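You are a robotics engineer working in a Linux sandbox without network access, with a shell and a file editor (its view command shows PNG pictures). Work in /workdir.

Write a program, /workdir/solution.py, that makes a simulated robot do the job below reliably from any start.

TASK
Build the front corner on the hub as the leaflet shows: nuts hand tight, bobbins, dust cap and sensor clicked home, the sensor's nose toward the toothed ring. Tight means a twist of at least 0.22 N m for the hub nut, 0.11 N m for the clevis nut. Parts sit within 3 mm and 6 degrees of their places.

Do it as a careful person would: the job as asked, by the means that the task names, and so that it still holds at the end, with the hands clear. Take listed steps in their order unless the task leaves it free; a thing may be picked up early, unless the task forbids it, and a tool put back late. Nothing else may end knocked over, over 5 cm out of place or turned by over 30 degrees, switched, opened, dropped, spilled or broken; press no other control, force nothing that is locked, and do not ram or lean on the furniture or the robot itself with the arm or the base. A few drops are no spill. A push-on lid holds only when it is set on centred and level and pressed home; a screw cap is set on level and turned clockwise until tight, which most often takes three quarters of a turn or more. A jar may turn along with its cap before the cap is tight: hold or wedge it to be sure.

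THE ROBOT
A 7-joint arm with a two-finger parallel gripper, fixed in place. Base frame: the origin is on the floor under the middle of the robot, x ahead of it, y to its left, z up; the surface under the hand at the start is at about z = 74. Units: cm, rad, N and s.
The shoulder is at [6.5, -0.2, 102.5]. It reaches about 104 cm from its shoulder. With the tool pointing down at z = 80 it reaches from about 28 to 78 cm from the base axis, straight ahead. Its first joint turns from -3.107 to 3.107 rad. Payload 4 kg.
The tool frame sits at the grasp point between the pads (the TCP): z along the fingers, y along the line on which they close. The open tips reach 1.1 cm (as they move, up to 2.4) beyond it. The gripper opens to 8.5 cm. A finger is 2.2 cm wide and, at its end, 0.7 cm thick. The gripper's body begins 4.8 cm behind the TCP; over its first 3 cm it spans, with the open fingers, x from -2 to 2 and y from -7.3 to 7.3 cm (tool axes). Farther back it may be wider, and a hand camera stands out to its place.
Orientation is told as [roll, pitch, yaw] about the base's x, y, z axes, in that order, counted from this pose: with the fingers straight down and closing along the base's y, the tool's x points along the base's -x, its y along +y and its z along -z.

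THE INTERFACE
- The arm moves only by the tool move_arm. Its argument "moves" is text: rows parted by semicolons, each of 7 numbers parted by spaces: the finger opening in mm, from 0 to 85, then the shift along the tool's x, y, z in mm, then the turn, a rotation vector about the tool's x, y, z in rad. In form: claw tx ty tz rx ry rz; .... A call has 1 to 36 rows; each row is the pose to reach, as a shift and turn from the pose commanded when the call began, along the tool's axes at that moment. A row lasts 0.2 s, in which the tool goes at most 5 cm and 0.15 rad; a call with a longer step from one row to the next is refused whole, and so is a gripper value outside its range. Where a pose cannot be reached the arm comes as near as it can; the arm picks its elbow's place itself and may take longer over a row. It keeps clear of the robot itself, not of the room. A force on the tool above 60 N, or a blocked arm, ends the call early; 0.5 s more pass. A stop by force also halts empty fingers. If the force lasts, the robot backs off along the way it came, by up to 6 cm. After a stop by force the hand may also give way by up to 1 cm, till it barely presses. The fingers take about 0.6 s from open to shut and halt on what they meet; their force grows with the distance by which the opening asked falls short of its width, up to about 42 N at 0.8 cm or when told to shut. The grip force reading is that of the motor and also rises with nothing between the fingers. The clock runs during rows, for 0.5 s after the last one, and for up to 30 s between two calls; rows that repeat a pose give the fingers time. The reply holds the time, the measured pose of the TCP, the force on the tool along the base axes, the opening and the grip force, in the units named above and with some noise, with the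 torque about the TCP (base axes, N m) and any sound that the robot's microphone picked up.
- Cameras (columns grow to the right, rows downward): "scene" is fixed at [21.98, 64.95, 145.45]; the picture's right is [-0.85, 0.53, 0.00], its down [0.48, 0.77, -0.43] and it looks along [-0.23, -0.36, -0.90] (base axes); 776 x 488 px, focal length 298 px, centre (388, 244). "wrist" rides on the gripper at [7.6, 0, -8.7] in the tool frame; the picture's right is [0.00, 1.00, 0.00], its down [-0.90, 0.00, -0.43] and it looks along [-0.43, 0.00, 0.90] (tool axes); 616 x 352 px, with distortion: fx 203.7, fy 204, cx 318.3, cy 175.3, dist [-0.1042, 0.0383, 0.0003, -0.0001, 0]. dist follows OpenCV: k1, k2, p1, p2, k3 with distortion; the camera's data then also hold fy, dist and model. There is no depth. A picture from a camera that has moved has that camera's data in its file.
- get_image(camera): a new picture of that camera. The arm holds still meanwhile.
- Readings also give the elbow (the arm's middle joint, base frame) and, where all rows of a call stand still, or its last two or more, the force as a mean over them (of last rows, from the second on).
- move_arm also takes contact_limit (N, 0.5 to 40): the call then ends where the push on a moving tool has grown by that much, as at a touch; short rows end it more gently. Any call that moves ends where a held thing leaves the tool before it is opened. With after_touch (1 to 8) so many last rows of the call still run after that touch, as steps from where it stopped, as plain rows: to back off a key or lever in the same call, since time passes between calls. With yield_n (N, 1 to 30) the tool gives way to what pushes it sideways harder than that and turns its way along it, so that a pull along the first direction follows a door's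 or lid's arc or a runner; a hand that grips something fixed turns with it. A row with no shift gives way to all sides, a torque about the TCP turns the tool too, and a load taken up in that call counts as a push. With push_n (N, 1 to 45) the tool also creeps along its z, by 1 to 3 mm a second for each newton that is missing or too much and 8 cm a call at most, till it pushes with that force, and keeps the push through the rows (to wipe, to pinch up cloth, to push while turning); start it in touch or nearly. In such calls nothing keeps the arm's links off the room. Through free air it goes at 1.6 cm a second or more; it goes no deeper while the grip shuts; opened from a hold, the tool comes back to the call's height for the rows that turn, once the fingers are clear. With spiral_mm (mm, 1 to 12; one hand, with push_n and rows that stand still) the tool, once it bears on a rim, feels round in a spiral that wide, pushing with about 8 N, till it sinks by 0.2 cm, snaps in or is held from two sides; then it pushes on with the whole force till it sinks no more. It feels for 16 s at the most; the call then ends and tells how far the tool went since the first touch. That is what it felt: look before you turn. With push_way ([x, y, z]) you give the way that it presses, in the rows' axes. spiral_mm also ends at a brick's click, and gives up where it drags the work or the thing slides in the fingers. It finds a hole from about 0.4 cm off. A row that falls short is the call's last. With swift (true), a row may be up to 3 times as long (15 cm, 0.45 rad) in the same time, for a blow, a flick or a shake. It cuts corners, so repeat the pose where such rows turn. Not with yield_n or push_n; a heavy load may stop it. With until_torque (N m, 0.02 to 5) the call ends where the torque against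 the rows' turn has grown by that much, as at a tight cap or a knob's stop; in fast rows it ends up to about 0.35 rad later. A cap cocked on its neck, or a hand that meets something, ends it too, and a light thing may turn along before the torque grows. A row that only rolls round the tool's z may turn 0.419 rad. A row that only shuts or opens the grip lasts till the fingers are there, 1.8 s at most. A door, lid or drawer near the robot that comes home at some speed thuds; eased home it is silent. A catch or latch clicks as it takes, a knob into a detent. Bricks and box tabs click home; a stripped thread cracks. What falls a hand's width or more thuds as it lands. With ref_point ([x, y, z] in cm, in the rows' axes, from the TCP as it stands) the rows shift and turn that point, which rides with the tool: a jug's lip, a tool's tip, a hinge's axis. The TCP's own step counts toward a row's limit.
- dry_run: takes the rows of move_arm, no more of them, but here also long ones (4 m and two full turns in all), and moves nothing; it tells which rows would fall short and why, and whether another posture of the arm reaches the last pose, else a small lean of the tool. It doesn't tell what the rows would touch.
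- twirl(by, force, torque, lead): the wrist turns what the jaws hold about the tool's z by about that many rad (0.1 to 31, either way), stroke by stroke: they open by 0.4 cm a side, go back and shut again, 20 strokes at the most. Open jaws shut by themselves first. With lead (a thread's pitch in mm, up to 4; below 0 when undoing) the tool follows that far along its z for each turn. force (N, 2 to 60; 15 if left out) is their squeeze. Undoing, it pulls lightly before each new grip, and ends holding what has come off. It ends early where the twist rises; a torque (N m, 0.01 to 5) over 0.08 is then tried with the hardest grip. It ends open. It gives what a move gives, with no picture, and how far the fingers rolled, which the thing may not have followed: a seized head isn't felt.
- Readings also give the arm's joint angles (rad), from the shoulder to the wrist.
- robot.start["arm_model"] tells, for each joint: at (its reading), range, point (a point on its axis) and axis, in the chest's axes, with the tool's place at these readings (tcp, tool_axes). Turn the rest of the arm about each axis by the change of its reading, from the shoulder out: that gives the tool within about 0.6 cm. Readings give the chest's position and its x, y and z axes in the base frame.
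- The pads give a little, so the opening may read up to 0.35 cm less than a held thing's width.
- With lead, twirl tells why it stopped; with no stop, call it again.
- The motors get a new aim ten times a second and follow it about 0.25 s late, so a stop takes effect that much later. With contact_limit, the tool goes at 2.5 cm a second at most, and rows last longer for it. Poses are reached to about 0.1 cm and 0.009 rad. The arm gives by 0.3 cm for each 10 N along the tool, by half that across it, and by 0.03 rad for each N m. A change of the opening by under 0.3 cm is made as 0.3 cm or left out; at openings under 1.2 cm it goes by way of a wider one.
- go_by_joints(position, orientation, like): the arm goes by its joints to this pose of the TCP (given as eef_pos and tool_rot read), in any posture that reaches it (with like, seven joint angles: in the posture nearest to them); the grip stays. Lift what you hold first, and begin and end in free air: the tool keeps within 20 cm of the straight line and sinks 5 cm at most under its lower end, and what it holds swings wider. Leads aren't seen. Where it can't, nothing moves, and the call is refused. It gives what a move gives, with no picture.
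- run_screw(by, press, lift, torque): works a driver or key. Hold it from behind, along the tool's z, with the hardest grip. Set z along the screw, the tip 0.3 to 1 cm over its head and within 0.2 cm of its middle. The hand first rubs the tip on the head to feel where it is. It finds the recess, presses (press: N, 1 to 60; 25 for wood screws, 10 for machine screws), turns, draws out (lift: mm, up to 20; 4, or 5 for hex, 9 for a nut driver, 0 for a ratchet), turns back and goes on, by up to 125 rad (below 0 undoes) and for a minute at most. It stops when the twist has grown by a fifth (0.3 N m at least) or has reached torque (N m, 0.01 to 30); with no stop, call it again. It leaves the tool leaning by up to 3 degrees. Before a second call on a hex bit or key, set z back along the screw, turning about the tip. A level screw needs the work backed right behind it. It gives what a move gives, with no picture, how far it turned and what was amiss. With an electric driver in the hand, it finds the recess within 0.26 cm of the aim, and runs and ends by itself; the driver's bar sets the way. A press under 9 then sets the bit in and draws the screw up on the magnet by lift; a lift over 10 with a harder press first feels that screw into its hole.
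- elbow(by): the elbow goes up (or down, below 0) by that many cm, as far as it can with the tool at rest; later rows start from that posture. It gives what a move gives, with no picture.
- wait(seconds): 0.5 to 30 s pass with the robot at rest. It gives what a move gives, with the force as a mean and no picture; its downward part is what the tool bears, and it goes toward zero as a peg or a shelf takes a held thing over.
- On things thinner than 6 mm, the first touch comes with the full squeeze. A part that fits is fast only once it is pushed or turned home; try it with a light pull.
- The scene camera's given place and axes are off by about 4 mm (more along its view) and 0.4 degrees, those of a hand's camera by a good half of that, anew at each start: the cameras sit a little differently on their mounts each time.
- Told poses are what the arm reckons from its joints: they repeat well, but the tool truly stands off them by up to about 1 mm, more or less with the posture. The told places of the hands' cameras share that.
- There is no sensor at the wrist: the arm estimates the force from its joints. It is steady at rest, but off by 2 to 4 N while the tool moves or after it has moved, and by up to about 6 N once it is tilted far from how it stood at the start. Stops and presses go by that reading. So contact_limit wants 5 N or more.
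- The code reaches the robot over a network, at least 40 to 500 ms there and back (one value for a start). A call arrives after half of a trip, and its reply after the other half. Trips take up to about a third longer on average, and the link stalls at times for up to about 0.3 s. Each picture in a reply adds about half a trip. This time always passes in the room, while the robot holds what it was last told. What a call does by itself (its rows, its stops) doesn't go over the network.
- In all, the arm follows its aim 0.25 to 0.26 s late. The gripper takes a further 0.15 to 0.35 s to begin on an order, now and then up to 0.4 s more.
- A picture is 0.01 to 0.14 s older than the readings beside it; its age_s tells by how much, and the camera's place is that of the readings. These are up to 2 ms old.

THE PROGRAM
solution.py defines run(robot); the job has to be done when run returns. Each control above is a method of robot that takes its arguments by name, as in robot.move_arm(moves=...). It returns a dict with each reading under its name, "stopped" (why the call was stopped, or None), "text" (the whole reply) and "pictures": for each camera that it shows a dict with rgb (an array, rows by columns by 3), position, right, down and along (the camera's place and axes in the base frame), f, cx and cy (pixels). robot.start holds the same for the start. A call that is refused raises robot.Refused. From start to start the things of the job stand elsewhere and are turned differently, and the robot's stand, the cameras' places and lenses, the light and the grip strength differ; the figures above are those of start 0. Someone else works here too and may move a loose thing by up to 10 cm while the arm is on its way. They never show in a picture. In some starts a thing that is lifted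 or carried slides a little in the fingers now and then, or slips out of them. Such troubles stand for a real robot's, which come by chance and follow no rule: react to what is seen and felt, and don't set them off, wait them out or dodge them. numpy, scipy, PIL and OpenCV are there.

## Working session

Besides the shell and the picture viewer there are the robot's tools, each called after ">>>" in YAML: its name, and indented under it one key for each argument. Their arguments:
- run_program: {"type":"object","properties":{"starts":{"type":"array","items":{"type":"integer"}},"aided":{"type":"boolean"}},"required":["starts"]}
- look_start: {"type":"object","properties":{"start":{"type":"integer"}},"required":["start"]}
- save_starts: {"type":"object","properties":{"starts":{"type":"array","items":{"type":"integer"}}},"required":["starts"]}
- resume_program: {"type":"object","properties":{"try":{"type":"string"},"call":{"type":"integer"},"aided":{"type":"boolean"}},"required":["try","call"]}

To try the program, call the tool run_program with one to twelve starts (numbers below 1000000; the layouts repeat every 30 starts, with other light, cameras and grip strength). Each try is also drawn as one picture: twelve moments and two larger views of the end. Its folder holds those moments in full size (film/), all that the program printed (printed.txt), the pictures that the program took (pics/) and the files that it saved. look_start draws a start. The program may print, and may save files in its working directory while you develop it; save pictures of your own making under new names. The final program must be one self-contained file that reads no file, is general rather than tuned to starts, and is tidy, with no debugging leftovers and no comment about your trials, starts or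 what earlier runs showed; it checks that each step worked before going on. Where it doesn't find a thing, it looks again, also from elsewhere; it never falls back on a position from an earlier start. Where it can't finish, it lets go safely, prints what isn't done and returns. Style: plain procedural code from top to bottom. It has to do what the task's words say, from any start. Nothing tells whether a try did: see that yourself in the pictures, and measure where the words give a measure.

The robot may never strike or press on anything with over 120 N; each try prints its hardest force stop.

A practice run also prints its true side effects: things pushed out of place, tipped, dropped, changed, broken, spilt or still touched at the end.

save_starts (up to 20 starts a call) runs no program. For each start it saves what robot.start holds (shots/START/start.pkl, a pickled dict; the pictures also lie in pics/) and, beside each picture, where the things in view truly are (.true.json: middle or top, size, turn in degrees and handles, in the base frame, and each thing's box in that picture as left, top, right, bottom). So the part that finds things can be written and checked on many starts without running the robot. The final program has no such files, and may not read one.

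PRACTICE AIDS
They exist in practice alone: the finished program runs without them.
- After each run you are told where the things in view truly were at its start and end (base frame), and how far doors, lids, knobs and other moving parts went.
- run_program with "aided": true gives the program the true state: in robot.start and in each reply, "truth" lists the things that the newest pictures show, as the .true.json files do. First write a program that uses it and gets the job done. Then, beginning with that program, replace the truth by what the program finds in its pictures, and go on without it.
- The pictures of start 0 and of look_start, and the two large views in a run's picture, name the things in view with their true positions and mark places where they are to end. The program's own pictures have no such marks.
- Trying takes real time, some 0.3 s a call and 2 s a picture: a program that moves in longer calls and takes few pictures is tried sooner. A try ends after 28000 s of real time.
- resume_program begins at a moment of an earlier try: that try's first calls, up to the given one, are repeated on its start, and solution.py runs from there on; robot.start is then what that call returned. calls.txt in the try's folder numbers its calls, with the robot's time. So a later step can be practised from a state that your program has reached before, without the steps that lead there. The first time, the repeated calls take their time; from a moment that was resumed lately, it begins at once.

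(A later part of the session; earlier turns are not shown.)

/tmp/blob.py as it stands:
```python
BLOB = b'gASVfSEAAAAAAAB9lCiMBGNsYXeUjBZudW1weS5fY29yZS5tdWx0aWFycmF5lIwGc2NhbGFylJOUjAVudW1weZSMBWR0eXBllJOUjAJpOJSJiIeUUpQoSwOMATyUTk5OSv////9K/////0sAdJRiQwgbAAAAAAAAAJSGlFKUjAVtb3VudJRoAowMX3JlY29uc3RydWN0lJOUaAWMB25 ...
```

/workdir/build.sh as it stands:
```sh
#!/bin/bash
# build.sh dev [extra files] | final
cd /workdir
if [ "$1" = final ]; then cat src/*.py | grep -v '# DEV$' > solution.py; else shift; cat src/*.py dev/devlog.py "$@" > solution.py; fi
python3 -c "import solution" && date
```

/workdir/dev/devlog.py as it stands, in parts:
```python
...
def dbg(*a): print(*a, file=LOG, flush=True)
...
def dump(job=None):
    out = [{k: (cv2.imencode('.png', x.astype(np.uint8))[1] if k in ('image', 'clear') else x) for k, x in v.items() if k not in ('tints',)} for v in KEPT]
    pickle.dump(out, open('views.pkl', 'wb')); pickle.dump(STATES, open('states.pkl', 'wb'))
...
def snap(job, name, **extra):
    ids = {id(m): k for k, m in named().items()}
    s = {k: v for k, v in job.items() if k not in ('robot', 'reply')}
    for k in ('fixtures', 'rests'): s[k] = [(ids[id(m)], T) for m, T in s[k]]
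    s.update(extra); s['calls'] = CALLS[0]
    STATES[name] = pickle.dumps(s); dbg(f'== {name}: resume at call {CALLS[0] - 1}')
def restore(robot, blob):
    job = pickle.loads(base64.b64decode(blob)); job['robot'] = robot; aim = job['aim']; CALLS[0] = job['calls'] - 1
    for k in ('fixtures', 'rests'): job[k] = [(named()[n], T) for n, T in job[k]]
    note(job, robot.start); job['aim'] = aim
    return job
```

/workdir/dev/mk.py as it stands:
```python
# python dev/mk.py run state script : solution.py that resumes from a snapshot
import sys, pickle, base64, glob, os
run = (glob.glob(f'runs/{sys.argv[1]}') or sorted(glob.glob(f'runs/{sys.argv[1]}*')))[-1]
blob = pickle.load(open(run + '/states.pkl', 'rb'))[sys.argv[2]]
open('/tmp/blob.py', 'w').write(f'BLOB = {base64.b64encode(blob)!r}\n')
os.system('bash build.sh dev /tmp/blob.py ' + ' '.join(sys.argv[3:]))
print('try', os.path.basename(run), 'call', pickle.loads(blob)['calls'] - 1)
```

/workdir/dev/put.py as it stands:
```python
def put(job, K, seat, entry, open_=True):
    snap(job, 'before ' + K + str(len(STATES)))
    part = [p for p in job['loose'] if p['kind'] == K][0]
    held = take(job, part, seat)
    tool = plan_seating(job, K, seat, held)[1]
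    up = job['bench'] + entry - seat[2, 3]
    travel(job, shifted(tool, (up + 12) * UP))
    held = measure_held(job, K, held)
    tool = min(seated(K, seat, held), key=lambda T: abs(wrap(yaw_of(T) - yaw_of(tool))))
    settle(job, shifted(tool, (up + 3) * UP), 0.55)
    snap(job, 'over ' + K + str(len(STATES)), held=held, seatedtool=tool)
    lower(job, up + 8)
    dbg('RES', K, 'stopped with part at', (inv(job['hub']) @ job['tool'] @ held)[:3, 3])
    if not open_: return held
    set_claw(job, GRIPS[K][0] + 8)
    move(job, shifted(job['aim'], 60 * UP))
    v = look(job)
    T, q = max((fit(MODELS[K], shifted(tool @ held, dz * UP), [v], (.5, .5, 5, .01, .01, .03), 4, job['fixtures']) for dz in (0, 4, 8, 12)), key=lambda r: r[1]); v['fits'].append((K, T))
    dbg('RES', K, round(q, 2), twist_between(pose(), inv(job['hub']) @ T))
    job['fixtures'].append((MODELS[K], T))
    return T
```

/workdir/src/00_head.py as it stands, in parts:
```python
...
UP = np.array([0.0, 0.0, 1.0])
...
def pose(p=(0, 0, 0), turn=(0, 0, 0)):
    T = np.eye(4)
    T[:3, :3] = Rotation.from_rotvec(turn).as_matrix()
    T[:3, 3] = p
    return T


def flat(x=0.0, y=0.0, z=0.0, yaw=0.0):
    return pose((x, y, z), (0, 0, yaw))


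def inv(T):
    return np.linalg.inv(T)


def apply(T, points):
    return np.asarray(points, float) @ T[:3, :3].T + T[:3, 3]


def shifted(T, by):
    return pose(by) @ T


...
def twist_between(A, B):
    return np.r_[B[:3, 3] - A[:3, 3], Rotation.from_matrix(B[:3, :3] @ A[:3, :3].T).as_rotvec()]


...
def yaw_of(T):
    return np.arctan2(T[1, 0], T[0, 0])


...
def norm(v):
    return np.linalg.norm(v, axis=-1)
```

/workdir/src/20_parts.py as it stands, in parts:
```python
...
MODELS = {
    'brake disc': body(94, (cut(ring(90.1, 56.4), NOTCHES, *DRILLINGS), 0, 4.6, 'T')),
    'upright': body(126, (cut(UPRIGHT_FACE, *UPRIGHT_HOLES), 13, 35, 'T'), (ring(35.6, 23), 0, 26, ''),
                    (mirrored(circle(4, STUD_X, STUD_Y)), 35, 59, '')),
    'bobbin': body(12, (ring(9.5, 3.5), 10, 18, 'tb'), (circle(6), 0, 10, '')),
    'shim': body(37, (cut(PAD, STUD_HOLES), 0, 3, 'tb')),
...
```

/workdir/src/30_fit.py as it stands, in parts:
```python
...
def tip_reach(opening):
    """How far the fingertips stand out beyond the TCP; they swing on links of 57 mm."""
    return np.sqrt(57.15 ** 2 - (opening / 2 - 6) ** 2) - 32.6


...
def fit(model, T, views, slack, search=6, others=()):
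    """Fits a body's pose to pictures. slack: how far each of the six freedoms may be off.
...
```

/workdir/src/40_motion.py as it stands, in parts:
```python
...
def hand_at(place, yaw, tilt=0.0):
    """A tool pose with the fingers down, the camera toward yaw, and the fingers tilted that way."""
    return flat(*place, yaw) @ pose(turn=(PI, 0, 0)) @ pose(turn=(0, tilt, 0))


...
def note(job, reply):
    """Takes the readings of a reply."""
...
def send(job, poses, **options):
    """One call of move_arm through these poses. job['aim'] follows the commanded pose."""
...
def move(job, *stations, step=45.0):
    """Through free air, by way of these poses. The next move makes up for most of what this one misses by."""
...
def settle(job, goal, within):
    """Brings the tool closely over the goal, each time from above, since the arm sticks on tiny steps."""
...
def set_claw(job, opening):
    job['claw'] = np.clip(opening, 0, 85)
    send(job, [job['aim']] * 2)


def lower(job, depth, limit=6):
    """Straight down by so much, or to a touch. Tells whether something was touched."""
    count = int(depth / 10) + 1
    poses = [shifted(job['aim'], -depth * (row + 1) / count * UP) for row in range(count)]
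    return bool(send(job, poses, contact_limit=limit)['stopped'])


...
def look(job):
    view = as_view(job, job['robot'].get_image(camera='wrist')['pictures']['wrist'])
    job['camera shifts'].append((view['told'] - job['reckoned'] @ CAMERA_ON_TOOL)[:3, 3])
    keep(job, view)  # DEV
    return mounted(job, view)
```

>>> resume_program:
  try: "016_start0"
  call: 124

```text
start 0: the program ran to its end; ended at 365 s after 97 calls; force stops 0; side effects: none; picture: runs/022_start0/film.png
truly, at the start (base frame, cm): floating brake disc middle [22.6, 65.4, 75.8], turned -20.0 degrees; seal ring middle [12.8, 51.4, 74.4], turned -176.0 degrees; wheel bearing middle [29.4, 29.7, 74.6], turned -55.0 degrees; bearing spacer middle [22.8, 39.1, 74.7], turned 105.0 degrees; front upright middle [75.8, 32.1, 76.9], turned -79.0 degrees; wheel bearing middle [54.4, 48.0, 74.6], turned -110.0 degrees; toothed speed ring middle [38.9, 24.8, 74.5], turned -76.0 degrees; camber shim middle [68.6, 19.1, 75.3], turned 21.0 degrees; ball joint clevis middle [49.6, 12.0, 74.6], turned 87.0 degrees; drive bobbin middle [-2.0, 58.9, 75.4], turned -47.0 degrees; drive bobbin middle [0.9, 55.9, 75.4], turned -47.0 degrees; drive bobbin middle [3.8, 52.8, 75.4], turned -47.0 degrees; drive bobbin middle [1.1, 61.8, 75.4], turned -47.0 degrees; drive bobbin middle [4.0, 58.7, 75.4], turned -47.0 degrees; drive bobbin middle [6.8, 55.7, 75.4], turned -47.0 degrees; hub nut middle [43.1, 17.3, 74.6], turned -36.0 degrees
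truly, at the end (base frame, cm): floating brake disc middle [37.5, 44.6, 78.4], turned -45.0 degrees; front upright middle [38.4, 43.7, 83.1], turned -45.0 degrees; wheel bearing middle [37.4, 44.6, 83.5], turned -34.0 degrees; toothed speed ring middle [37.4, 44.5, 84.7], turned -47.0 degrees; camber shim middle [68.6, 19.1, 75.3], turned 21.0 degrees; ball joint clevis middle [49.6, 12.0, 74.6], turned 87.0 degrees; drive bobbin middle [42.9, 43.1, 78.8], turned -124.0 degrees; drive bobbin middle [3.8, 52.8, 75.4], turned -47.0 degrees; drive bobbin middle [1.1, 61.8, 75.4], turned -47.0 degrees; drive bobbin middle [4.0, 58.7, 75.4], turned -47.0 degrees; drive bobbin middle [6.8, 55.7, 75.4], turned -47.0 degrees; hub nut middle [43.1, 17.3, 74.6], turned -36.0 degrees; dust cap middle [47.8, 27.8, 74.7], turned -85.0 degrees; speed sensor middle [57.3, 31.0, 76.3], turned -75.0 degrees; clevis nut middle [60.5, 13.7, 74.5], turned -24.0 degrees; clevis nut middle [58.6, 20.2, 74.5], turned -163.0 degrees
```

```bash
cd /workdir && ./L | grep -E "runs|RES|held|lower|==|rror|Setb" | cut -c1-170
```

```text
runs/022_start0
== before seal ring0: resume at call 124
    held seal ring 0.96 [ 0.04 -0.05 -0.38  0.31 26.7  -2.18] [-0.03 -0.05 23.39]
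== over seal ring1: resume at call 137
  #138 t=224 lower<put p=0.0,0.8,125.1 w=0.09 F=-0.6,0.1,1.5 M=-0.02,0.02,0.04 o=49.5 g=21 q3=0.3 stopped in row 5: touch
RES seal ring stopped with part at [ -0.03   0.09 101.69]
RES seal ring 1.0 [ 0.02 -0.71 53.44  0.01 -0.    1.83]
== before bearing2: resume at call 141
    held bearing 1.0 [ 0.4   0.04 -0.32 -0.92  0.62 -0.01] [ 0.08  0.04 22.31]
== over bearing3: resume at call 154
  #155 t=251 lower<put p=0.2,-0.5,85.7 w=0.09 F=0.6,-1.1,0.9 M=-0.03,0.18,-0.06 o=54.0 g=42 q3=0.2 stopped in row 9: touch
RES bearing stopped with part at [ 0.05 -0.26 63.36]
RES bearing 0.99 [-0.04  0.06 62.14  0.    0.    1.05]
== before spacer4: resume at call 158
    held spacer 0.95 [ -0.44  -0.02   0.8    6.83 -14.34   0.04] [-0.6  -0.02 25.7 ]
== over spacer5: resume at call 169
  #170 t=276 lower<put p=-0.1,0.1,100.2 w=0.09 F=-1.4,-0.3,1.0 M=-0.09,-0.16,0.01 o=37.5 g=42 q3=0.2 stopped in row 7: touch
RES spacer stopped with part at [ 0.04 -0.04 74.47]
RES spacer 0.9 [-0.35  0.07 74.34 -0.02  0.    0.79]
== before upright6: resume at call 173
    held upright 0.94 [-0.1   0.28  0.04 -4.89 -3.42 -4.52] [-6.33  0.28 35.7 ]
== over upright7: resume at call 185
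  #186 t=306 lower<put p=3.4,-1.8,98.5 w=0.88 F=0.4,-1.1,-1.4 M=-0.05,0.08,-0.13 o=71.1 g=42 q3=-0.1 stopped in row 9: touch
RES upright stopped with part at [ 0.32  0.   62.45]
RES upright 0.99 [ 0.71 -0.01 62.12  0.   -0.    0.  ]
== before bearing8: resume at call 189
    held bearing 0.99 [ -0.68  -0.25   0.61  12.95 -20.    -0.02] [-0.9  -0.25 23.39]
== over bearing9: resume at call 202
  #203 t=337 lower<put p=0.1,-0.3,117.8 w=1.14 F=-0.3,1.0,0.7 M=-0.26,-0.16,-0.07 o=54.9 g=42 q3=-0.0 stopped in row 6: touch
RES bearing stopped with part at [ 0.51 -0.28 94.39]
RES bearing 1.0 [ 0.02 -0.58 88.    0.    0.01  2.09]
== before toothed ring10: resume at call 206
    held toothed ring 0.92 [ 0.21 -0.06 -0.33  1.23  2.31 -0.23] [ 0.09 -0.06 21.96]
== over toothed ring11: resume at call 217
  #218 t=362 lower<put p=-0.4,-0.4,124.1 w=0.08 F=-0.4,0.3,1.2 M=-0.03,-0.08,0.08 o=55.2 g=42 q3=0.2 stopped in row 5: touch
RES toothed ring stopped with part at [ -0.33  -0.31 102.12]
RES toothed ring 0.86 [ -0.29  -0.23 102.21   0.01  -0.     1.31]
== stack: resume at call 221
```

```bash
cd /workdir
cat > dev/e15.py <<'E'
def nutfit(job, K, T):
    v = look(job)
    T, q = max((fit(MODELS[K], shifted(T, dz * UP) @ flat(yaw=a), [v], (.5, .5, 3, .01, .01, .2), 4, job['fixtures'][2:]) for dz in (-2, 0) for a in (0, .35, .7)), key=lambda r: r[1]); v['fits'].append((K, T))
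    dbg('RES fit', K, round(q, 2), twist_between(pose(), inv(job['hub']) @ T))
    return T
def run(robot):
    job = restore(robot, BLOB); H = job['hub']; K = 'hub nut'
    try:
        held = put(job, K, H @ flat(z=112), 135, False)
        T = nutfit(job, K, job['tool'] @ held)
        snap(job, 'nut on', held=held)
        for i in range(8):
            r = note(job, robot.twirl(by=6.28, force=15, torque=0.35, lead=1.5))
            T = nutfit(job, K, T)
    finally:
        dump()
E
python3 dev/mk.py 022 stack dev/put.py dev/e15.py
```

```text
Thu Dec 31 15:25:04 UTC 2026
try 022_start0 call 221
```

>>> resume_program:
  try: "022_start0"
  call: 221

```text
start 0: the program ran to its end; ended at 565 s after 29 calls; force stops 0; side effects: none; picture: runs/023_start0/film.png
truly, at the start (base frame, cm): floating brake disc middle [22.6, 65.4, 75.8], turned -20.0 degrees; seal ring middle [12.8, 51.4, 74.4], turned -176.0 degrees; wheel bearing middle [29.4, 29.7, 74.6], turned -55.0 degrees; bearing spacer middle [22.8, 39.1, 74.7], turned 105.0 degrees; front upright middle [75.8, 32.1, 76.9], turned -79.0 degrees; wheel bearing middle [54.4, 48.0, 74.6], turned -110.0 degrees; toothed speed ring middle [38.9, 24.8, 74.5], turned -76.0 degrees; camber shim middle [68.6, 19.1, 75.3], turned 21.0 degrees; ball joint clevis middle [49.6, 12.0, 74.6], turned 87.0 degrees; drive bobbin middle [-2.0, 58.9, 75.4], turned -47.0 degrees; drive bobbin middle [0.9, 55.9, 75.4], turned -47.0 degrees; drive bobbin middle [3.8, 52.8, 75.4], turned -47.0 degrees; drive bobbin middle [1.1, 61.8, 75.4], turned -47.0 degrees; drive bobbin middle [4.0, 58.7, 75.4], turned -47.0 degrees; drive bobbin middle [6.8, 55.7, 75.4], turned -47.0 degrees; hub nut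 middle [43.1, 17.3, 74.6], turned -36.0 degrees
truly, at the end (base frame, cm): floating brake disc middle [37.5, 44.6, 78.4], turned -45.0 degrees; front upright middle [38.4, 43.7, 83.1], turned -45.0 degrees; wheel bearing middle [37.4, 44.6, 83.5], turned -34.0 degrees; toothed speed ring middle [37.4, 44.5, 84.7], turned -47.0 degrees; camber shim middle [68.6, 19.1, 75.3], turned 21.0 degrees; ball joint clevis middle [49.6, 12.0, 74.6], turned 87.0 degrees; drive bobbin middle [32.1, 46.1, 78.7], turned -92.0 degrees; drive bobbin middle [3.8, 52.8, 75.4], turned -47.0 degrees; drive bobbin middle [1.1, 61.8, 75.4], turned -47.0 degrees; drive bobbin middle [4.0, 58.7, 75.4], turned -47.0 degrees; drive bobbin middle [6.8, 55.7, 75.4], turned -47.0 degrees; hub nut middle [37.5, 44.6, 85.9], turned 14.0 degrees; speed sensor middle [57.3, 31.0, 76.3], turned -75.0 degrees; sensor rest middle [57.3, 30.6, 74.8], turned -75.0 degrees; disc rest middle [22.7, 65.4, 74.8], turned -20.0 degrees; leaflet middle [56.2, 71.0, 87.3], turned -41.0 degrees
```

```bash
cd /workdir && ./L | cut -c1-330
```

```text
runs/023_start0
  #221 t=365 restore p=-0.3,-0.3,184.0 w=0.08 F=-0.6,-0.2,-1.5 M=-0.08,-0.01,-0.04 o=64.5 g=0 q3=0.2 taken
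== before hub nut0: resume at call 221
  #222 t=370 move<travel p=233.2,-152.7,79.1 w=-0.54 F=-0.3,0.6,0.7 M=-0.30,0.02,0.08 o=57.6 g=0 q3=0.5 
    close hub nut [(0.91, array([-0.39, -0.04, -0.15,  0.  ,  0.  ,  0.  ]))]
  #224 t=371 move<take p=233.0,-152.3,49.7 w=-0.55 F=-0.4,-0.1,0.9 M=0.03,0.06,-0.02 o=57.6 g=0 q3=0.4 
  #225 t=373 move<take p=232.0,-153.2,33.7 w=-0.54 F=-0.6,0.4,0.3 M=-0.27,-0.04,0.05 o=57.6 g=0 q3=0.4 
  #226 t=374 move<take p=232.9,-152.7,24.3 w=-0.55 F=-0.6,0.4,0.4 M=-0.08,0.04,0.06 o=57.6 g=0 q3=0.4 
    miss [ 0.39 -0.23  0.2  -1.46  1.28 -4.66]
  #227 t=376 set_claw<take p=232.8,-152.6,24.1 w=-0.55 F=-0.6,0.4,0.4 M=-0.09,0.02,0.06 o=40.8 g=42 q3=0.4 
  #229 t=378 move<take p=232.3,-152.8,49.1 w=-0.55 F=0.8,0.4,-2.0 M=-0.25,0.08,0.06 o=40.8 g=42 q3=0.4 
  #230 t=383 move<travel p=-0.7,-0.6,171.9 w=-0.17 F=-0.3,1.3,-0.3 M=-0.24,0.04,0.12 o=40.8 g=42 q3=0.3 
    held hub nut 0.93 [ -0.57  -0.03   0.15 -18.04  -9.66  -7.34] [-0.95 -0.03 24.83]
  #232 t=384 move<settle p=0.9,0.8,162.9 w=-0.18 F=-1.0,0.3,0.7 M=-0.20,-0.14,0.10 o=40.8 g=42 q3=0.2 
    miss [ 0.34 -0.23  0.06 -1.88 -1.03 -1.83]
== over hub nut1: resume at call 232
  #233 t=386 lower<put p=0.3,0.2,143.0 w=-0.18 F=-0.4,1.1,0.1 M=-0.15,-0.06,0.11 o=40.8 g=42 q3=0.2 stopped in row 4: touch
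RES hub nut stopped with part at [ -0.06  -0.45 118.15]
RES fit hub nut 0.82 [  0.08  -0.21 118.5    0.01  -0.01   2.09]
== nut on: resume at call 234
  #235 t=409  p=-0.2,0.3,141.0 w=2.96 F=0.2,-0.5,0.0 M=-0.10,0.24,0.05 o=60.9 g=0 q3=0.8 fingers rolled: 6.283 | strokes: 3
RES fit hub nut 0.86 [ -0.09   0.23 116.73   0.    -0.     2.08]
  #237 t=442  p=-0.1,-0.6,140.0 w=2.96 F=-1.3,-0.1,-1.2 M=-0.25,-0.11,0.06 o=60.9 g=0 q3=0.7 fingers rolled: 6.283 | strokes: 3
RES fit hub nut 0.86 [  0.09   0.43 114.72   0.    -0.     2.08]
  #239 t=474  p=-0.1,-0.0,138.5 w=2.97 F=-1.5,-0.1,-1.1 M=-0.18,-0.12,0.11 o=60.9 g=0 q3=0.6 fingers rolled: 6.283 | strokes: 3
RES fit hub nut 0.82 [  0.19   0.28 113.52   0.    -0.     2.09]
  #241 t=516  p=-0.3,0.2,137.6 w=-2.25 F=0.6,-0.1,-1.1 M=-0.10,0.27,0.03 o=60.9 g=0 q3=0.4 fingers rolled: 5.603 | strokes: 4 | stopped: the twist at the wrist rose to the torque asked for
RES fit hub nut 0.79 [ -0.16   0.17 112.13   0.    -0.01   2.1 ]
  #243 t=528  p=-0.3,0.2,137.9 w=-2.29 F=-0.7,-0.6,-0.7 M=-0.06,-0.01,0.04 o=60.9 g=0 q3=0.4 fingers rolled: 0.035 | strokes: 2 | stopped: the twist at the wrist rose to the torque asked for
RES fit hub nut 0.79 [ -0.32   0.31 112.28   0.    -0.02   2.08]
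  #245 t=540  p=-0.3,0.2,138.1 w=-2.29 F=0.1,0.5,-0.2 M=-0.22,0.09,0.02 o=60.9 g=0 q3=0.4 fingers rolled: 0.017 | strokes: 2 | stopped: the twist at the wrist rose to the torque asked for
RES fit hub nut 0.78 [ -0.3    0.35 112.25   0.    -0.01   2.08]
  #247 t=553  p=-0.3,0.4,138.4 w=-2.28 F=0.4,1.3,-0.6 M=-0.38,0.23,0.05 o=60.9 g=0 q3=0.4 fingers rolled: 0.017 | strokes: 2 | stopped: the twist at the wrist rose to the torque asked for
RES fit hub nut 0.78 [ -0.35   0.27 112.37   0.    -0.02   2.08]
  #249 t=565  p=-0.1,0.3,138.6 w=-2.28 F=0.4,1.2,-0.5 M=-0.30,0.23,0.14 o=60.9 g=0 q3=0.4 fingers rolled: 0.0 | strokes: 2 | stopped: the twist at the wrist rose to the torque asked for
RES fit hub nut 0.78 [ -0.17   0.27 112.13   0.    -0.02   2.08]
```

```bash
cd /workdir
cat > dev/e16.py <<'E'
def run(robot):
    job = restore(robot, BLOB); H = job['hub']; K = 'hub nut'
    try:
        r = note(job, robot.twirl(by=31, force=15, torque=0.22, lead=1.5)); dbg({k: v for k, v in r.items() if k not in ('text', 'pictures')})
        snap(job, 'tight')
        for tq in (0.3, 0.4, 0.5, 0.65, 0.8, 1.0, 1.3, 1.7, 2.2, 3):
            dbg(tq)
            r = note(job, robot.twirl(by=1.5, force=15, torque=tq, lead=1.5))
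    finally:
        dump()
E
python3 dev/mk.py 023 'nut on' dev/put.py dev/e16.py
```

```text
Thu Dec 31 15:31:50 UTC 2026
try 023_start0 call 234
```

>>> resume_program:
  try: "023_start0"
  call: 234

```text
start 0: the program ran to its end; ended at 591 s after 11 calls; force stops 0; side effects: fc hub is still touched; picture: runs/024_start0/film.png
truly, at the start (base frame, cm): floating brake disc middle [22.6, 65.4, 75.8], turned -20.0 degrees; seal ring middle [12.8, 51.4, 74.4], turned -176.0 degrees; wheel bearing middle [29.4, 29.7, 74.6], turned -55.0 degrees; bearing spacer middle [22.8, 39.1, 74.7], turned 105.0 degrees; front upright middle [75.8, 32.1, 76.9], turned -79.0 degrees; wheel bearing middle [54.4, 48.0, 74.6], turned -110.0 degrees; toothed speed ring middle [38.9, 24.8, 74.5], turned -76.0 degrees; camber shim middle [68.6, 19.1, 75.3], turned 21.0 degrees; ball joint clevis middle [49.6, 12.0, 74.6], turned 87.0 degrees; drive bobbin middle [-2.0, 58.9, 75.4], turned -47.0 degrees; drive bobbin middle [0.9, 55.9, 75.4], turned -47.0 degrees; drive bobbin middle [3.8, 52.8, 75.4], turned -47.0 degrees; drive bobbin middle [1.1, 61.8, 75.4], turned -47.0 degrees; drive bobbin middle [4.0, 58.7, 75.4], turned -47.0 degrees; drive bobbin middle [6.8, 55.7, 75.4], turned -47.0 degrees; hub nut middle [43.1, 17.3, 74.6], turned -36.0 degrees
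truly, at the end (base frame, cm): floating brake disc middle [37.5, 44.6, 78.4], turned -45.0 degrees; front upright middle [38.4, 43.7, 83.1], turned -45.0 degrees; wheel bearing middle [37.4, 44.6, 83.5], turned -34.0 degrees; toothed speed ring middle [37.4, 44.5, 84.7], turned -47.0 degrees; camber shim middle [68.6, 19.1, 75.3], turned 21.0 degrees; drive bobbin middle [32.1, 46.1, 78.7], turned -92.0 degrees; drive bobbin middle [3.8, 52.8, 75.4], turned -47.0 degrees; drive bobbin middle [1.1, 61.8, 75.4], turned -47.0 degrees; drive bobbin middle [4.0, 58.7, 75.4], turned -47.0 degrees; drive bobbin middle [6.8, 55.7, 75.4], turned -47.0 degrees; hub nut middle [37.5, 44.6, 85.9], turned 14.0 degrees; speed sensor middle [57.3, 31.0, 76.3], turned -75.0 degrees; sensor rest middle [57.3, 30.6, 74.8], turned -75.0 degrees; disc rest middle [22.7, 65.4, 74.8], turned -20.0 degrees; leaflet middle [56.2, 71.0, 87.3], turned -41.0 degrees; bobbin rack middle [2.4, 57.3, 74.7], turned -47.0 degrees
```

```bash
cd /workdir && ./L | cut -c1-730
```

```text
runs/024_start0
  #234 t=386 restore p=0.4,-0.2,147.1 w=-0.18 F=-1.2,0.2,0.3 M=-0.16,-0.06,0.21 o=40.8 g=42 q3=0.3 taken
  #235 t=451  p=-0.3,-0.2,143.8 w=2.95 F=0.4,-0.2,-0.5 M=-0.06,0.26,0.01 o=60.9 g=0 q3=0.7 fingers rolled: 15.708 | strokes: 6
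{'stopped': None, 'clock': 451.4, 'eef_pos': [37.42, 44.58, 88.41], 'tool_rot': [0.018, -0.009, 0.768], 'wrist_force': [0.1, -0.4, -0.5], 'mean force': [0.14, -0.45, -0.56], 'ft_torque': [0.14, 0.23, 0.01], 'width': 6.09, 'grip_force': 0.1, 'joint angles': [1.
== tight: resume at call 235
0.3
  #236 t=473  p=0.3,-0.4,143.6 w=-2.74 F=-1.3,0.1,-1.0 M=-0.15,-0.12,-0.04 o=60.9 g=0 q3=0.5 fingers rolled: 1.501 | strokes: 2
0.4
  #237 t=488  p=0.2,-1.0,144.1 w=3.08 F=-0.8,0.1,-1.7 M=-0.08,-0.04,0.12 o=60.9 g=0 q3=0.6 fingers rolled: 1.501 | strokes: 2
0.5
  #238 t=509  p=-0.1,-0.7,144.3 w=-2.60 F=-0.1,-0.4,-0.8 M=0.04,0.06,0.14 o=60.9 g=0 q3=0.5 fingers rolled: 1.501 | strokes: 2
0.65
  #239 t=524  p=-0.4,-0.6,143.9 w=-3.06 F=-0.8,-0.1,0.1 M=-0.18,-0.06,0.12 o=60.9 g=0 q3=0.6 fingers rolled: 1.501 | strokes: 2
0.8
  #240 t=546  p=-0.8,-0.3,143.8 w=-2.46 F=0.1,-0.4,-1.1 M=-0.04,0.11,0.04 o=60.9 g=0 q3=0.4 fingers rolled: 1.501 | strokes: 2
1.0
  #241 t=560  p=-0.6,-0.7,143.5 w=-2.92 F=-0.6,0.0,-0.4 M=-0.14,0.07,0.19 o=60.9 g=0 q3=0.6 fingers rolled: 1.501 | strokes: 2
1.3
  #242 t=579  p=-0.5,-0.7,143.9 w=2.94 F=-1.8,0.4,-1.8 M=-0.12,-0.16,-0.04 o=60.9 g=0 q3=0.7 fingers rolled: 0.192 | strokes: 2 | stopped: the twist at the wrist rose to the torque asked for
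1.7
  #243 t=587  p=-2.6,-4.4,147.2 w=-2.29 F=0.3,0.1,-0.9 M=-0.27,0.16,0.12 o=31.2 g=42 q3=0.4 fingers rolled: 0.0 | strokes: 0 | stopped: the grip shut on nothing
2.2
  #244 t=589  p=-2.6,-4.4,147.3 w=-2.29 F=0.1,0.1,-1.0 M=-0.25,0.14,0.07 o=31.2 g=42 q3=0.4 fingers rolled: 0.0 | strokes: 0 | stopped: the jaws are shut, and hold nothing
3
  #245 t=591  p=-1.7,-3.0,148.3 w=-2.28 F=1.3,4.4,-0.1 M=-0.83,0.55,0.09 o=27.9 g=42 q3=0.4 fingers rolled: 0.0 | strokes: 0 | stopped: the jaws are shut, and hold nothing
```

```bash
cd /workdir
python3 - <<'E'
s=open('dev/devlog.py').read()
s=s.replace("note(job, robot.start); job['aim'] = aim","note(job, robot.start)\n    if norm((aim - job['tool'])[:3, 3]) < 1: job['aim'] = aim")
open('dev/devlog.py','w').write(s)
E
cat > dev/e17.py <<'E'
def pressit(job, K, T, yaw):
    top = T[:3, 3] + MODELS[K]['height'] * UP
    job['claw'] = 0
    move(job, hand_at(top + 45 * UP, yaw)); set_claw(job, 0); move(job, hand_at(top + 30 * UP, yaw)); lower(job, 12)
    for f in (10, 18, 26, 35, 45):
        if 'heard' in send(job, [job['aim']] * 6, push_n=f)['text']: break
    move(job, hand_at(top + 60 * UP, yaw)); set_claw(job, 60)
    v = look(job)
    T, q = max((fit(MODELS[K], shifted(T, dz * UP), [v], (.5, .5, 5, .01, .01, .03), 4, job['fixtures'][2:-1]) for dz in (0, -3, -6)), key=lambda r: r[1]); v['fits'].append((K, T))
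    dbg('RES pressed', K, round(q, 2), twist_between(pose(), inv(job['hub']) @ T))
def run(robot):
    job = restore(robot, BLOB); H = job['hub']; K = 'hub nut'
    try:
        held = put(job, K, H @ flat(z=112), 135, False)
        for i in range(3):
            if note(job, robot.twirl(by=15, force=15, torque=0.5, lead=1.5))['stopped']: break
        job['claw'] = job['opening']; send(job, [shifted(job['aim'], 30 * UP)] * 3)
        job['fixtures'].append((MODELS[K], H @ flat(z=112.2)))
        T = put(job, 'dust cap', H @ flat(z=124), 135); pressit(job, 'dust cap', T, yaw_of(job['aim']))
        T = put(job, 'sensor', H @ flat(45, 0, 85), 97); pressit(job, 'sensor', T, yaw_of(job['aim']))
        put(job, 'shim', H @ flat(-80, 0, 97), 121)
        put(job, 'clevis', H @ flat(-80, 0, 100), 121)
        held = put(job, 'clevis nut', H @ flat(-80, 22, 112), 121, False)
        snap(job, 'small nut', held=held)
    finally:
        dump()
E
python3 dev/mk.py 022 stack dev/put.py dev/e17.py
```

```text
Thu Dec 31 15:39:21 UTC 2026
try 022_start0 call 221
```

>>> resume_program:
  try: "022_start0"
  call: 221

```text
start 0: the program ran to its end; ended at 671 s after 106 calls; force stops 0; side effects: fc locknut1 is still touched; picture: runs/025_start0/film.png
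truly, at the start (base frame, cm): floating brake disc middle [22.6, 65.4, 75.8], turned -20.0 degrees; seal ring middle [12.8, 51.4, 74.4], turned -176.0 degrees; wheel bearing middle [29.4, 29.7, 74.6], turned -55.0 degrees; bearing spacer middle [22.8, 39.1, 74.7], turned 105.0 degrees; front upright middle [75.8, 32.1, 76.9], turned -79.0 degrees; wheel bearing middle [54.4, 48.0, 74.6], turned -110.0 degrees; toothed speed ring middle [38.9, 24.8, 74.5], turned -76.0 degrees; camber shim middle [68.6, 19.1, 75.3], turned 21.0 degrees; ball joint clevis middle [49.6, 12.0, 74.6], turned 87.0 degrees; drive bobbin middle [-2.0, 58.9, 75.4], turned -47.0 degrees; drive bobbin middle [0.9, 55.9, 75.4], turned -47.0 degrees; drive bobbin middle [3.8, 52.8, 75.4], turned -47.0 degrees; drive bobbin middle [1.1, 61.8, 75.4], turned -47.0 degrees; drive bobbin middle [4.0, 58.7, 75.4], turned -47.0 degrees; drive bobbin middle [6.8, 55.7, 75.4], turned -47.0 degrees; hub nut middle [43.1, 17.3, 74.6], turned -36.0 degrees
truly, at the end (base frame, cm): floating brake disc middle [37.5, 44.6, 78.4], turned -45.0 degrees; front upright middle [38.4, 43.7, 83.2], turned -45.0 degrees; wheel bearing middle [37.5, 44.6, 83.6], turned -35.0 degrees; toothed speed ring middle [37.4, 44.6, 84.7], turned -48.0 degrees; camber shim middle [31.8, 50.3, 83.8], turned 135.0 degrees; ball joint clevis middle [30.6, 51.4, 84.5], turned -45.0 degrees; drive bobbin middle [3.8, 52.8, 75.4], turned -47.0 degrees; drive bobbin middle [1.1, 61.8, 75.4], turned -47.0 degrees; drive bobbin middle [4.0, 58.7, 75.4], turned -47.0 degrees; drive bobbin middle [6.8, 55.7, 75.4], turned -47.0 degrees; hub nut middle [37.5, 44.6, 85.9], turned 15.0 degrees; dust cap middle [37.5, 44.6, 87.2],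 turned -54.0 degrees; clevis nut middle [33.4, 51.9, 86.4], turned -45.0 degrees; disc rest middle [22.7, 65.4, 74.8], turned -20.0 degrees; leaflet middle [56.2, 71.0, 87.3], turned -41.0 degrees; bobbin rack middle [2.4, 57.3, 74.7], turned -47.0 degrees
```

```bash
cd /workdir && ./L | grep -vE "move<take|miss|move<travel" | cut -c1-250
```

```text
runs/025_start0
  #221 t=365 restore p=-0.1,-0.2,184.4 w=0.09 F=-0.6,-0.2,-1.5 M=-0.08,-0.01,-0.04 o=64.5 g=0 q3=0.2 taken
== before hub nut0: resume at call 221
    close hub nut [(0.91, array([-0.58,  0.08,  0.01,  0.  ,  0.  ,  0.  ]))]
  #227 t=376 set_claw<take p=232.1,-153.0,24.2 w=-0.54 F=-0.5,0.2,0.6 M=-0.12,0.06,0.01 o=40.8 g=42 q3=0.4 
    held hub nut 0.91 [ -0.43   0.02   0.15 -12.79  -3.35  -8.32] [-0.24  0.02 24.77]
  #232 t=384 move<settle p=0.0,0.5,163.5 w=-0.18 F=-0.8,0.5,0.6 M=-0.19,-0.11,0.10 o=40.8 g=42 q3=0.2 
== over hub nut1: resume at call 232
  #233 t=386 lower<put p=-0.1,-0.1,143.0 w=-0.18 F=0.1,0.6,-0.2 M=-0.06,0.06,0.09 o=40.8 g=42 q3=0.3 stopped in row 4: touch
RES hub nut stopped with part at [ -0.18  -0.32 118.22]
  #234 t=452  p=0.2,-0.3,139.4 w=-2.62 F=-0.1,0.2,-0.7 M=-0.27,0.10,0.07 o=60.9 g=0 q3=0.5 fingers rolled: 14.992 | strokes: 6
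  #235 t=523  p=0.5,-0.2,138.1 w=0.47 F=-1.0,-1.0,-0.8 M=0.04,-0.13,0.14 o=60.9 g=0 q3=-0.3 fingers rolled: 9.425 | strokes: 5 | stopped: the twist at the wrist rose to the torque asked for
  #236 t=525  p=0.6,-0.4,168.4 w=0.47 F=-0.2,0.1,-1.6 M=-0.20,-0.01,0.14 o=60.9 g=0 q3=-0.4 
== before dust cap2: resume at call 236
    close dust cap [(0.82, array([-0.79, -0.25, -0.19,  0.  , -0.  , -0.  ]))]
  #242 t=536 set_claw<take p=191.8,-45.7,25.1 w=-0.06 F=0.5,-0.2,-0.3 M=-0.20,0.14,-0.03 o=32.1 g=42 q3=-0.1 
    held dust cap 0.95 [  0.13   0.04  -0.77 -38.65 -19.48  -0.11] [ 0.01  0.04 24.74]
  #247 t=544 move<settle p=0.3,-0.7,162.2 w=0.09 F=0.1,-0.3,-0.9 M=0.05,0.22,-0.01 o=32.1 g=42 q3=-0.3 
  #248 t=545 move<settle p=1.3,-0.1,162.6 w=0.10 F=0.5,-0.2,-1.0 M=-0.11,0.17,-0.01 o=32.1 g=42 q3=-0.3 
== over dust cap3: resume at call 248
  #249 t=547 lower<put p=1.5,-0.1,155.9 w=0.10 F=0.6,0.6,-1.1 M=-0.06,0.29,-0.03 o=32.1 g=42 q3=-0.3 stopped in row 2: touch
RES dust cap stopped with part at [  0.52   0.18 131.19]
  #250 t=548 set_claw<put p=1.4,-0.1,155.9 w=0.10 F=0.6,0.6,-1.0 M=-0.06,0.28,-0.03 o=40.8 g=0 q3=-0.3 
  #251 t=549 move<put p=1.5,-0.0,216.1 w=0.10 F=-0.9,0.4,-1.3 M=-0.23,0.04,0.06 o=40.8 g=0 q3=-0.3 
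RES dust cap 1.0 [ -0.43   0.1  127.01  -0.01  -0.     1.31]
  #253 t=551 move<pressit p=-0.9,0.1,185.2 w=0.09 F=0.1,-0.0,-0.1 M=-0.14,0.14,0.01 o=0.0 g=26 q3=-0.3 
  #254 t=552 set_claw<pressit p=-0.9,0.1,185.3 w=0.09 F=0.1,-0.0,-0.1 M=-0.13,0.13,0.01 o=0.0 g=27 q3=-0.3 
  #255 t=553 move<pressit p=-0.2,0.8,170.8 w=0.10 F=0.5,0.5,-0.7 M=-0.20,0.06,0.02 o=0.0 g=27 q3=-0.3 
  #256 t=554 lower<pressit p=-0.0,0.5,164.2 w=0.10 F=1.1,0.4,0.5 M=-0.16,0.11,0.01 o=0.0 g=32 q3=-0.3 stopped in row 2: touch
  #257 t=556 pressit p=0.1,0.7,163.8 w=0.10 F=1.8,-2.5,9.5 M=-0.25,0.10,0.02 o=0.0 g=32 q3=-0.3 
  #258 t=557 pressit p=0.1,0.2,162.7 w=0.10 F=2.3,-4.9,17.4 M=-0.35,0.11,0.02 o=0.0 g=32 q3=-0.3 heard: snap
  #259 t=559 move<pressit p=-0.7,0.5,199.3 w=0.09 F=-0.3,0.0,-1.1 M=-0.13,0.16,0.20 o=0.0 g=27 q3=-0.3 
  #260 t=560 set_claw<pressit p=-0.7,0.5,199.2 w=0.09 F=-0.2,0.1,-1.1 M=-0.13,0.16,0.20 o=60.9 g=0 q3=-0.3 
RES pressed dust cap 1.0 [  0.07  -0.01 126.06  -0.01  -0.     1.31]
== before sensor4: resume at call 261
    close sensor [(1.29, array([ 0.01,  0.24, -0.05, -0.  ,  0.  , -0.03])), (0.11, array([-5.69, 21.53, -0.01, -0.  , -0.  ,  3.09]))]
  #267 t=571 set_claw<take p=239.3,42.1,46.3 w=1.31 F=0.1,-0.2,1.3 M=-0.11,0.08,0.01 o=15.9 g=42 q3=-0.4 
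    held sensor 0.98 [ -0.32   0.14  -0.04  -3.55 -10.9   -0.72] [-0.03  0.14 41.31]
  #272 t=579 move<settle p=45.6,0.4,141.4 w=1.49 F=-1.4,1.0,-0.6 M=-0.21,-0.06,0.08 o=15.9 g=42 q3=-0.5 
== over sensor5: resume at call 272
  #273 t=580 lower<put p=45.6,0.5,127.4 w=1.49 F=-0.5,0.9,0.5 M=-0.23,-0.04,0.13 o=15.9 g=42 q3=-0.5 stopped in row 3: touch
RES sensor stopped with part at [45.42  0.65 86.08]
  #274 t=581 set_claw<put p=45.7,0.4,127.3 w=1.49 F=-0.4,1.1,-0.3 M=-0.22,-0.04,0.13 o=24.3 g=0 q3=-0.5 
  #275 t=583 move<put p=45.2,0.8,187.5 w=1.48 F=-1.1,0.1,-1.4 M=-0.26,-0.12,0.06 o=24.3 g=0 q3=-0.6 
RES sensor 1.0 [45.16  0.57 85.88 -0.    0.   -0.01]
  #277 t=584 move<pressit p=45.1,0.5,165.0 w=1.49 F=0.8,-0.3,-0.1 M=-0.16,0.24,0.21 o=0.0 g=30 q3=-0.6 
  #278 t=585 set_claw<pressit p=45.1,0.5,165.3 w=1.49 F=0.8,-0.4,-0.1 M=-0.16,0.24,0.20 o=0.0 g=30 q3=-0.6 
  #279 t=586 move<pressit p=45.1,-0.0,149.7 w=1.49 F=-0.8,-0.7,-0.5 M=0.02,0.04,0.12 o=0.0 g=30 q3=-0.5 
  #280 t=587 lower<pressit p=45.4,0.3,146.2 w=1.49 F=-0.7,-0.8,0.1 M=-0.02,0.06,-0.05 o=0.0 g=29 q3=-0.5 stopped in row 2: touch
  #281 t=589 pressit p=45.2,0.6,145.9 w=1.49 F=-0.5,-2.2,9.4 M=-0.17,0.04,-0.02 o=0.0 g=32 q3=-0.5 
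  #282 t=591 pressit p=45.3,0.3,144.6 w=1.49 F=0.6,-5.5,18.2 M=-0.28,0.02,0.23 o=0.0 g=32 q3=-0.5 heard: snap
  #283 t=592 move<pressit p=44.8,1.0,179.9 w=1.48 F=0.1,-0.5,-1.6 M=0.04,0.13,0.12 o=0.0 g=29 q3=-0.6 
  #284 t=594 set_claw<pressit p=44.8,0.9,179.7 w=1.48 F=0.1,-0.5,-1.6 M=0.04,0.13,0.13 o=60.0 g=0 q3=-0.6 
RES pressed sensor 0.99 [45.34  0.38 84.81  0.   -0.   -0.02]
== before shim6: resume at call 285
    close shim [(0.73, array([-0.34,  0.27, -0.1 ,  0.  , -0.  , -0.  ]))]
  #291 t=606 set_claw<take p=400.6,40.3,26.9 w=0.07 F=0.1,0.7,-0.3 M=-0.31,0.16,0.01 o=65.7 g=42 q3=-0.1 
    held shim 0.97 [ 1.45 -0.02 -0.37  0.64 18.62 -4.84] [ 0.52 -0.02 14.6 ]
  #296 t=616 move<settle p=-79.8,0.7,137.7 w=1.27 F=0.4,0.1,-0.6 M=-0.18,0.18,0.05 o=65.7 g=42 q3=-0.5 
== over shim7: resume at call 296
  #297 t=618 lower<put p=-80.4,0.5,113.9 w=1.27 F=-0.2,-0.9,2.5 M=-0.14,0.07,0.14 o=65.7 g=42 q3=-0.5 stopped in row 4: touch
RES shim stopped with part at [-80.58   0.44  99.26]
  #298 t=619 set_claw<put p=-80.2,0.7,113.5 w=1.27 F=-0.7,-0.1,0.6 M=-0.19,0.11,0.13 o=74.7 g=0 q3=-0.5 
  #299 t=621 move<put p=-80.1,0.5,173.5 w=1.27 F=0.4,-0.0,-1.3 M=0.02,0.26,0.11 o=74.7 g=0 q3=-0.5 
RES shim 0.96 [-79.88   0.3   97.12   0.     0.    -3.14]
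== before clevis8: resume at call 300
    close clevis [(0.85, array([-0.48,  0.06,  0.23, -0.  , -0.  ,  0.  ])), (0.02, array([-53.26, -96.81,  -0.01,   0.  ,  -0.  ,   2.43]))]
  #306 t=633 set_claw<take p=305.5,-133.7,20.0 w=1.21 F=-0.1,0.5,0.6 M=-0.25,0.17,0.01 o=65.7 g=41 q3=-0.2 
    held clevis 1.0 [-6.91  0.02  0.81  0.71  3.53  5.85] [-6.39  0.02 20.72]
  #311 t=644 move<settle p=-73.5,0.7,144.4 w=-1.87 F=-0.2,0.1,-0.4 M=-0.08,0.01,0.09 o=64.8 g=37 q3=0.1 
== over clevis9: resume at call 311
  #312 t=646 lower<put p=-73.9,0.2,120.4 w=-1.87 F=1.2,0.5,1.5 M=-0.20,0.31,0.04 o=64.8 g=36 q3=0.1 stopped in row 3: touch
RES clevis stopped with part at [-80.56   0.17  99.73]
  #313 t=647 set_claw<put p=-73.9,0.5,119.5 w=-1.87 F=0.6,0.8,0.8 M=-0.33,0.17,0.10 o=74.7 g=0 q3=0.1 
  #314 t=648 move<put p=-73.8,0.8,179.7 w=-1.87 F=0.6,-0.2,-0.7 M=-0.26,0.18,0.11 o=74.7 g=0 q3=0.1 
RES clevis 0.98 [-80.12   0.08 100.18  -0.     0.     0.  ]
== before clevis nut10: resume at call 315
    close clevis nut [(0.89, array([ 0.59,  0.6 , -0.02,  0.  , -0.  , -0.04]))]
  #321 t=660 set_claw<take p=322.8,-23.5,26.3 w=-0.45 F=-0.8,0.2,0.4 M=-0.24,0.01,0.15 o=14.1 g=42 q3=0.0 
    held clevis nut 1.0 [ -2.01  -0.25  -0.54   1.25  -5.48 -11.66] [-1.71 -0.25 25.82]
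  #326 t=670 move<settle p=-81.3,22.9,149.7 w=0.74 F=-0.4,0.8,0.7 M=-0.23,0.09,0.13 o=14.1 g=42 q3=-0.4 
== over clevis nut11: resume at call 326
  #327 t=671 lower<put p=-82.3,23.6,144.6 w=0.74 F=0.5,0.6,0.9 M=-0.35,0.18,0.16 o=14.1 g=42 q3=-0.4 stopped in row 2: touch
RES clevis nut stopped with part at [-81.07  22.76 118.75]
== small nut: resume at call 327
```

```bash
cd /workdir
cat > dev/e18.py <<'E'
def nutfit(job, K, T):
    v = look(job)
    T, q = max((fit(MODELS[K], shifted(T, dz * UP) @ flat(yaw=a), [v], (.3, .3, 3, .001, .001, .2), 4) for dz in (-2, 0) for a in (0, .35, .7)), key=lambda r: r[1]); v['fits'].append((K, T))
    dbg('RES fit', K, round(q, 2), twist_between(pose(), inv(job['hub']) @ T))
    return T
def run(robot):
    job = restore(robot, BLOB); H = job['hub']; K = 'clevis nut'; held = job['held']
    try:
        for side in (1, -1):
            if side < 0: held = put(job, K, H @ flat(-80, -22, 112), 121, False)
            T = nutfit(job, K, job['tool'] @ held)
            set_claw(job, 22)
            T = nutfit(job, K, T)
            G = hand_at(apply(H, (-80, 22 * side, 118.5 + 2 + tip_reach(14))), yaw_of(job['aim']))
            settle(job, G, 0.5)
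            for i in range(9):
                r = note(job, robot.twirl(by=6.28 if side > 0 else 15.7, force=15, torque=0.2, lead=1.25))
                T = nutfit(job, K, T)
                if r['stopped']: break
            if side > 0:
                for tq in (0.3, 0.4, 0.5, 0.7):
                    dbg(tq); note(job, robot.twirl(by=1.047, force=15, torque=tq, lead=1.25)); T = nutfit(job, K, T)
            job['claw'] = job['opening']; send(job, [shifted(job['aim'], 30 * UP)] * 3)
    finally:
        dump()
E
python3 dev/mk.py 025 'small nut' dev/put.py dev/e18.py
```

```text
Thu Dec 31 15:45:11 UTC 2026
try 025_start0 call 327
```

>>> resume_program:
  try: "025_start0"
  call: 327

```text
start 0: the program ran to its end; ended at 743 s after 40 calls; force stops 0; side effects: none; picture: runs/026_start0/film.png
truly, at the start (base frame, cm): floating brake disc middle [22.6, 65.4, 75.8], turned -20.0 degrees; seal ring middle [12.8, 51.4, 74.4], turned -176.0 degrees; wheel bearing middle [29.4, 29.7, 74.6], turned -55.0 degrees; bearing spacer middle [22.8, 39.1, 74.7], turned 105.0 degrees; front upright middle [75.8, 32.1, 76.9], turned -79.0 degrees; wheel bearing middle [54.4, 48.0, 74.6], turned -110.0 degrees; toothed speed ring middle [38.9, 24.8, 74.5], turned -76.0 degrees; camber shim middle [68.6, 19.1, 75.3], turned 21.0 degrees; ball joint clevis middle [49.6, 12.0, 74.6], turned 87.0 degrees; drive bobbin middle [-2.0, 58.9, 75.4], turned -47.0 degrees; drive bobbin middle [0.9, 55.9, 75.4], turned -47.0 degrees; drive bobbin middle [3.8, 52.8, 75.4], turned -47.0 degrees; drive bobbin middle [1.1, 61.8, 75.4], turned -47.0 degrees; drive bobbin middle [4.0, 58.7, 75.4], turned -47.0 degrees; drive bobbin middle [6.8, 55.7,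 75.4], turned -47.0 degrees; hub nut middle [43.1, 17.3, 74.6], turned -36.0 degrees
truly, at the end (base frame, cm): floating brake disc middle [37.5, 44.6, 78.4], turned -45.0 degrees; front upright middle [38.4, 43.6, 83.1], turned -45.0 degrees; wheel bearing middle [37.5, 44.5, 83.5], turned -34.0 degrees; toothed speed ring middle [37.5, 44.5, 84.7], turned -47.0 degrees; camber shim middle [31.9, 50.2, 83.9], turned 136.0 degrees; ball joint clevis middle [32.2, 49.9, 84.6], turned -49.0 degrees; drive bobbin middle [42.9, 43.1, 78.8], turned -124.0 degrees; drive bobbin middle [3.8, 52.8, 75.4], turned -47.0 degrees; drive bobbin middle [1.1, 61.8, 75.4], turned -47.0 degrees; drive bobbin middle [4.0, 58.7, 75.4], turned -47.0 degrees; drive bobbin middle [6.8, 55.7, 75.4], turned -47.0 degrees; hub nut middle [37.5, 44.6, 85.9], turned 15.0 degrees; dust cap middle [37.5, 44.6, 87.2], turned -51.0 degrees; speed sensor middle [40.4, 41.6, 84.3], turned -46.0 degrees; clevis nut middle [19.8, 38.8, 74.5], turned -69.0 degrees; clevis nut middle [58.6, 20.2, 74.5], turned -163.0 degrees
```

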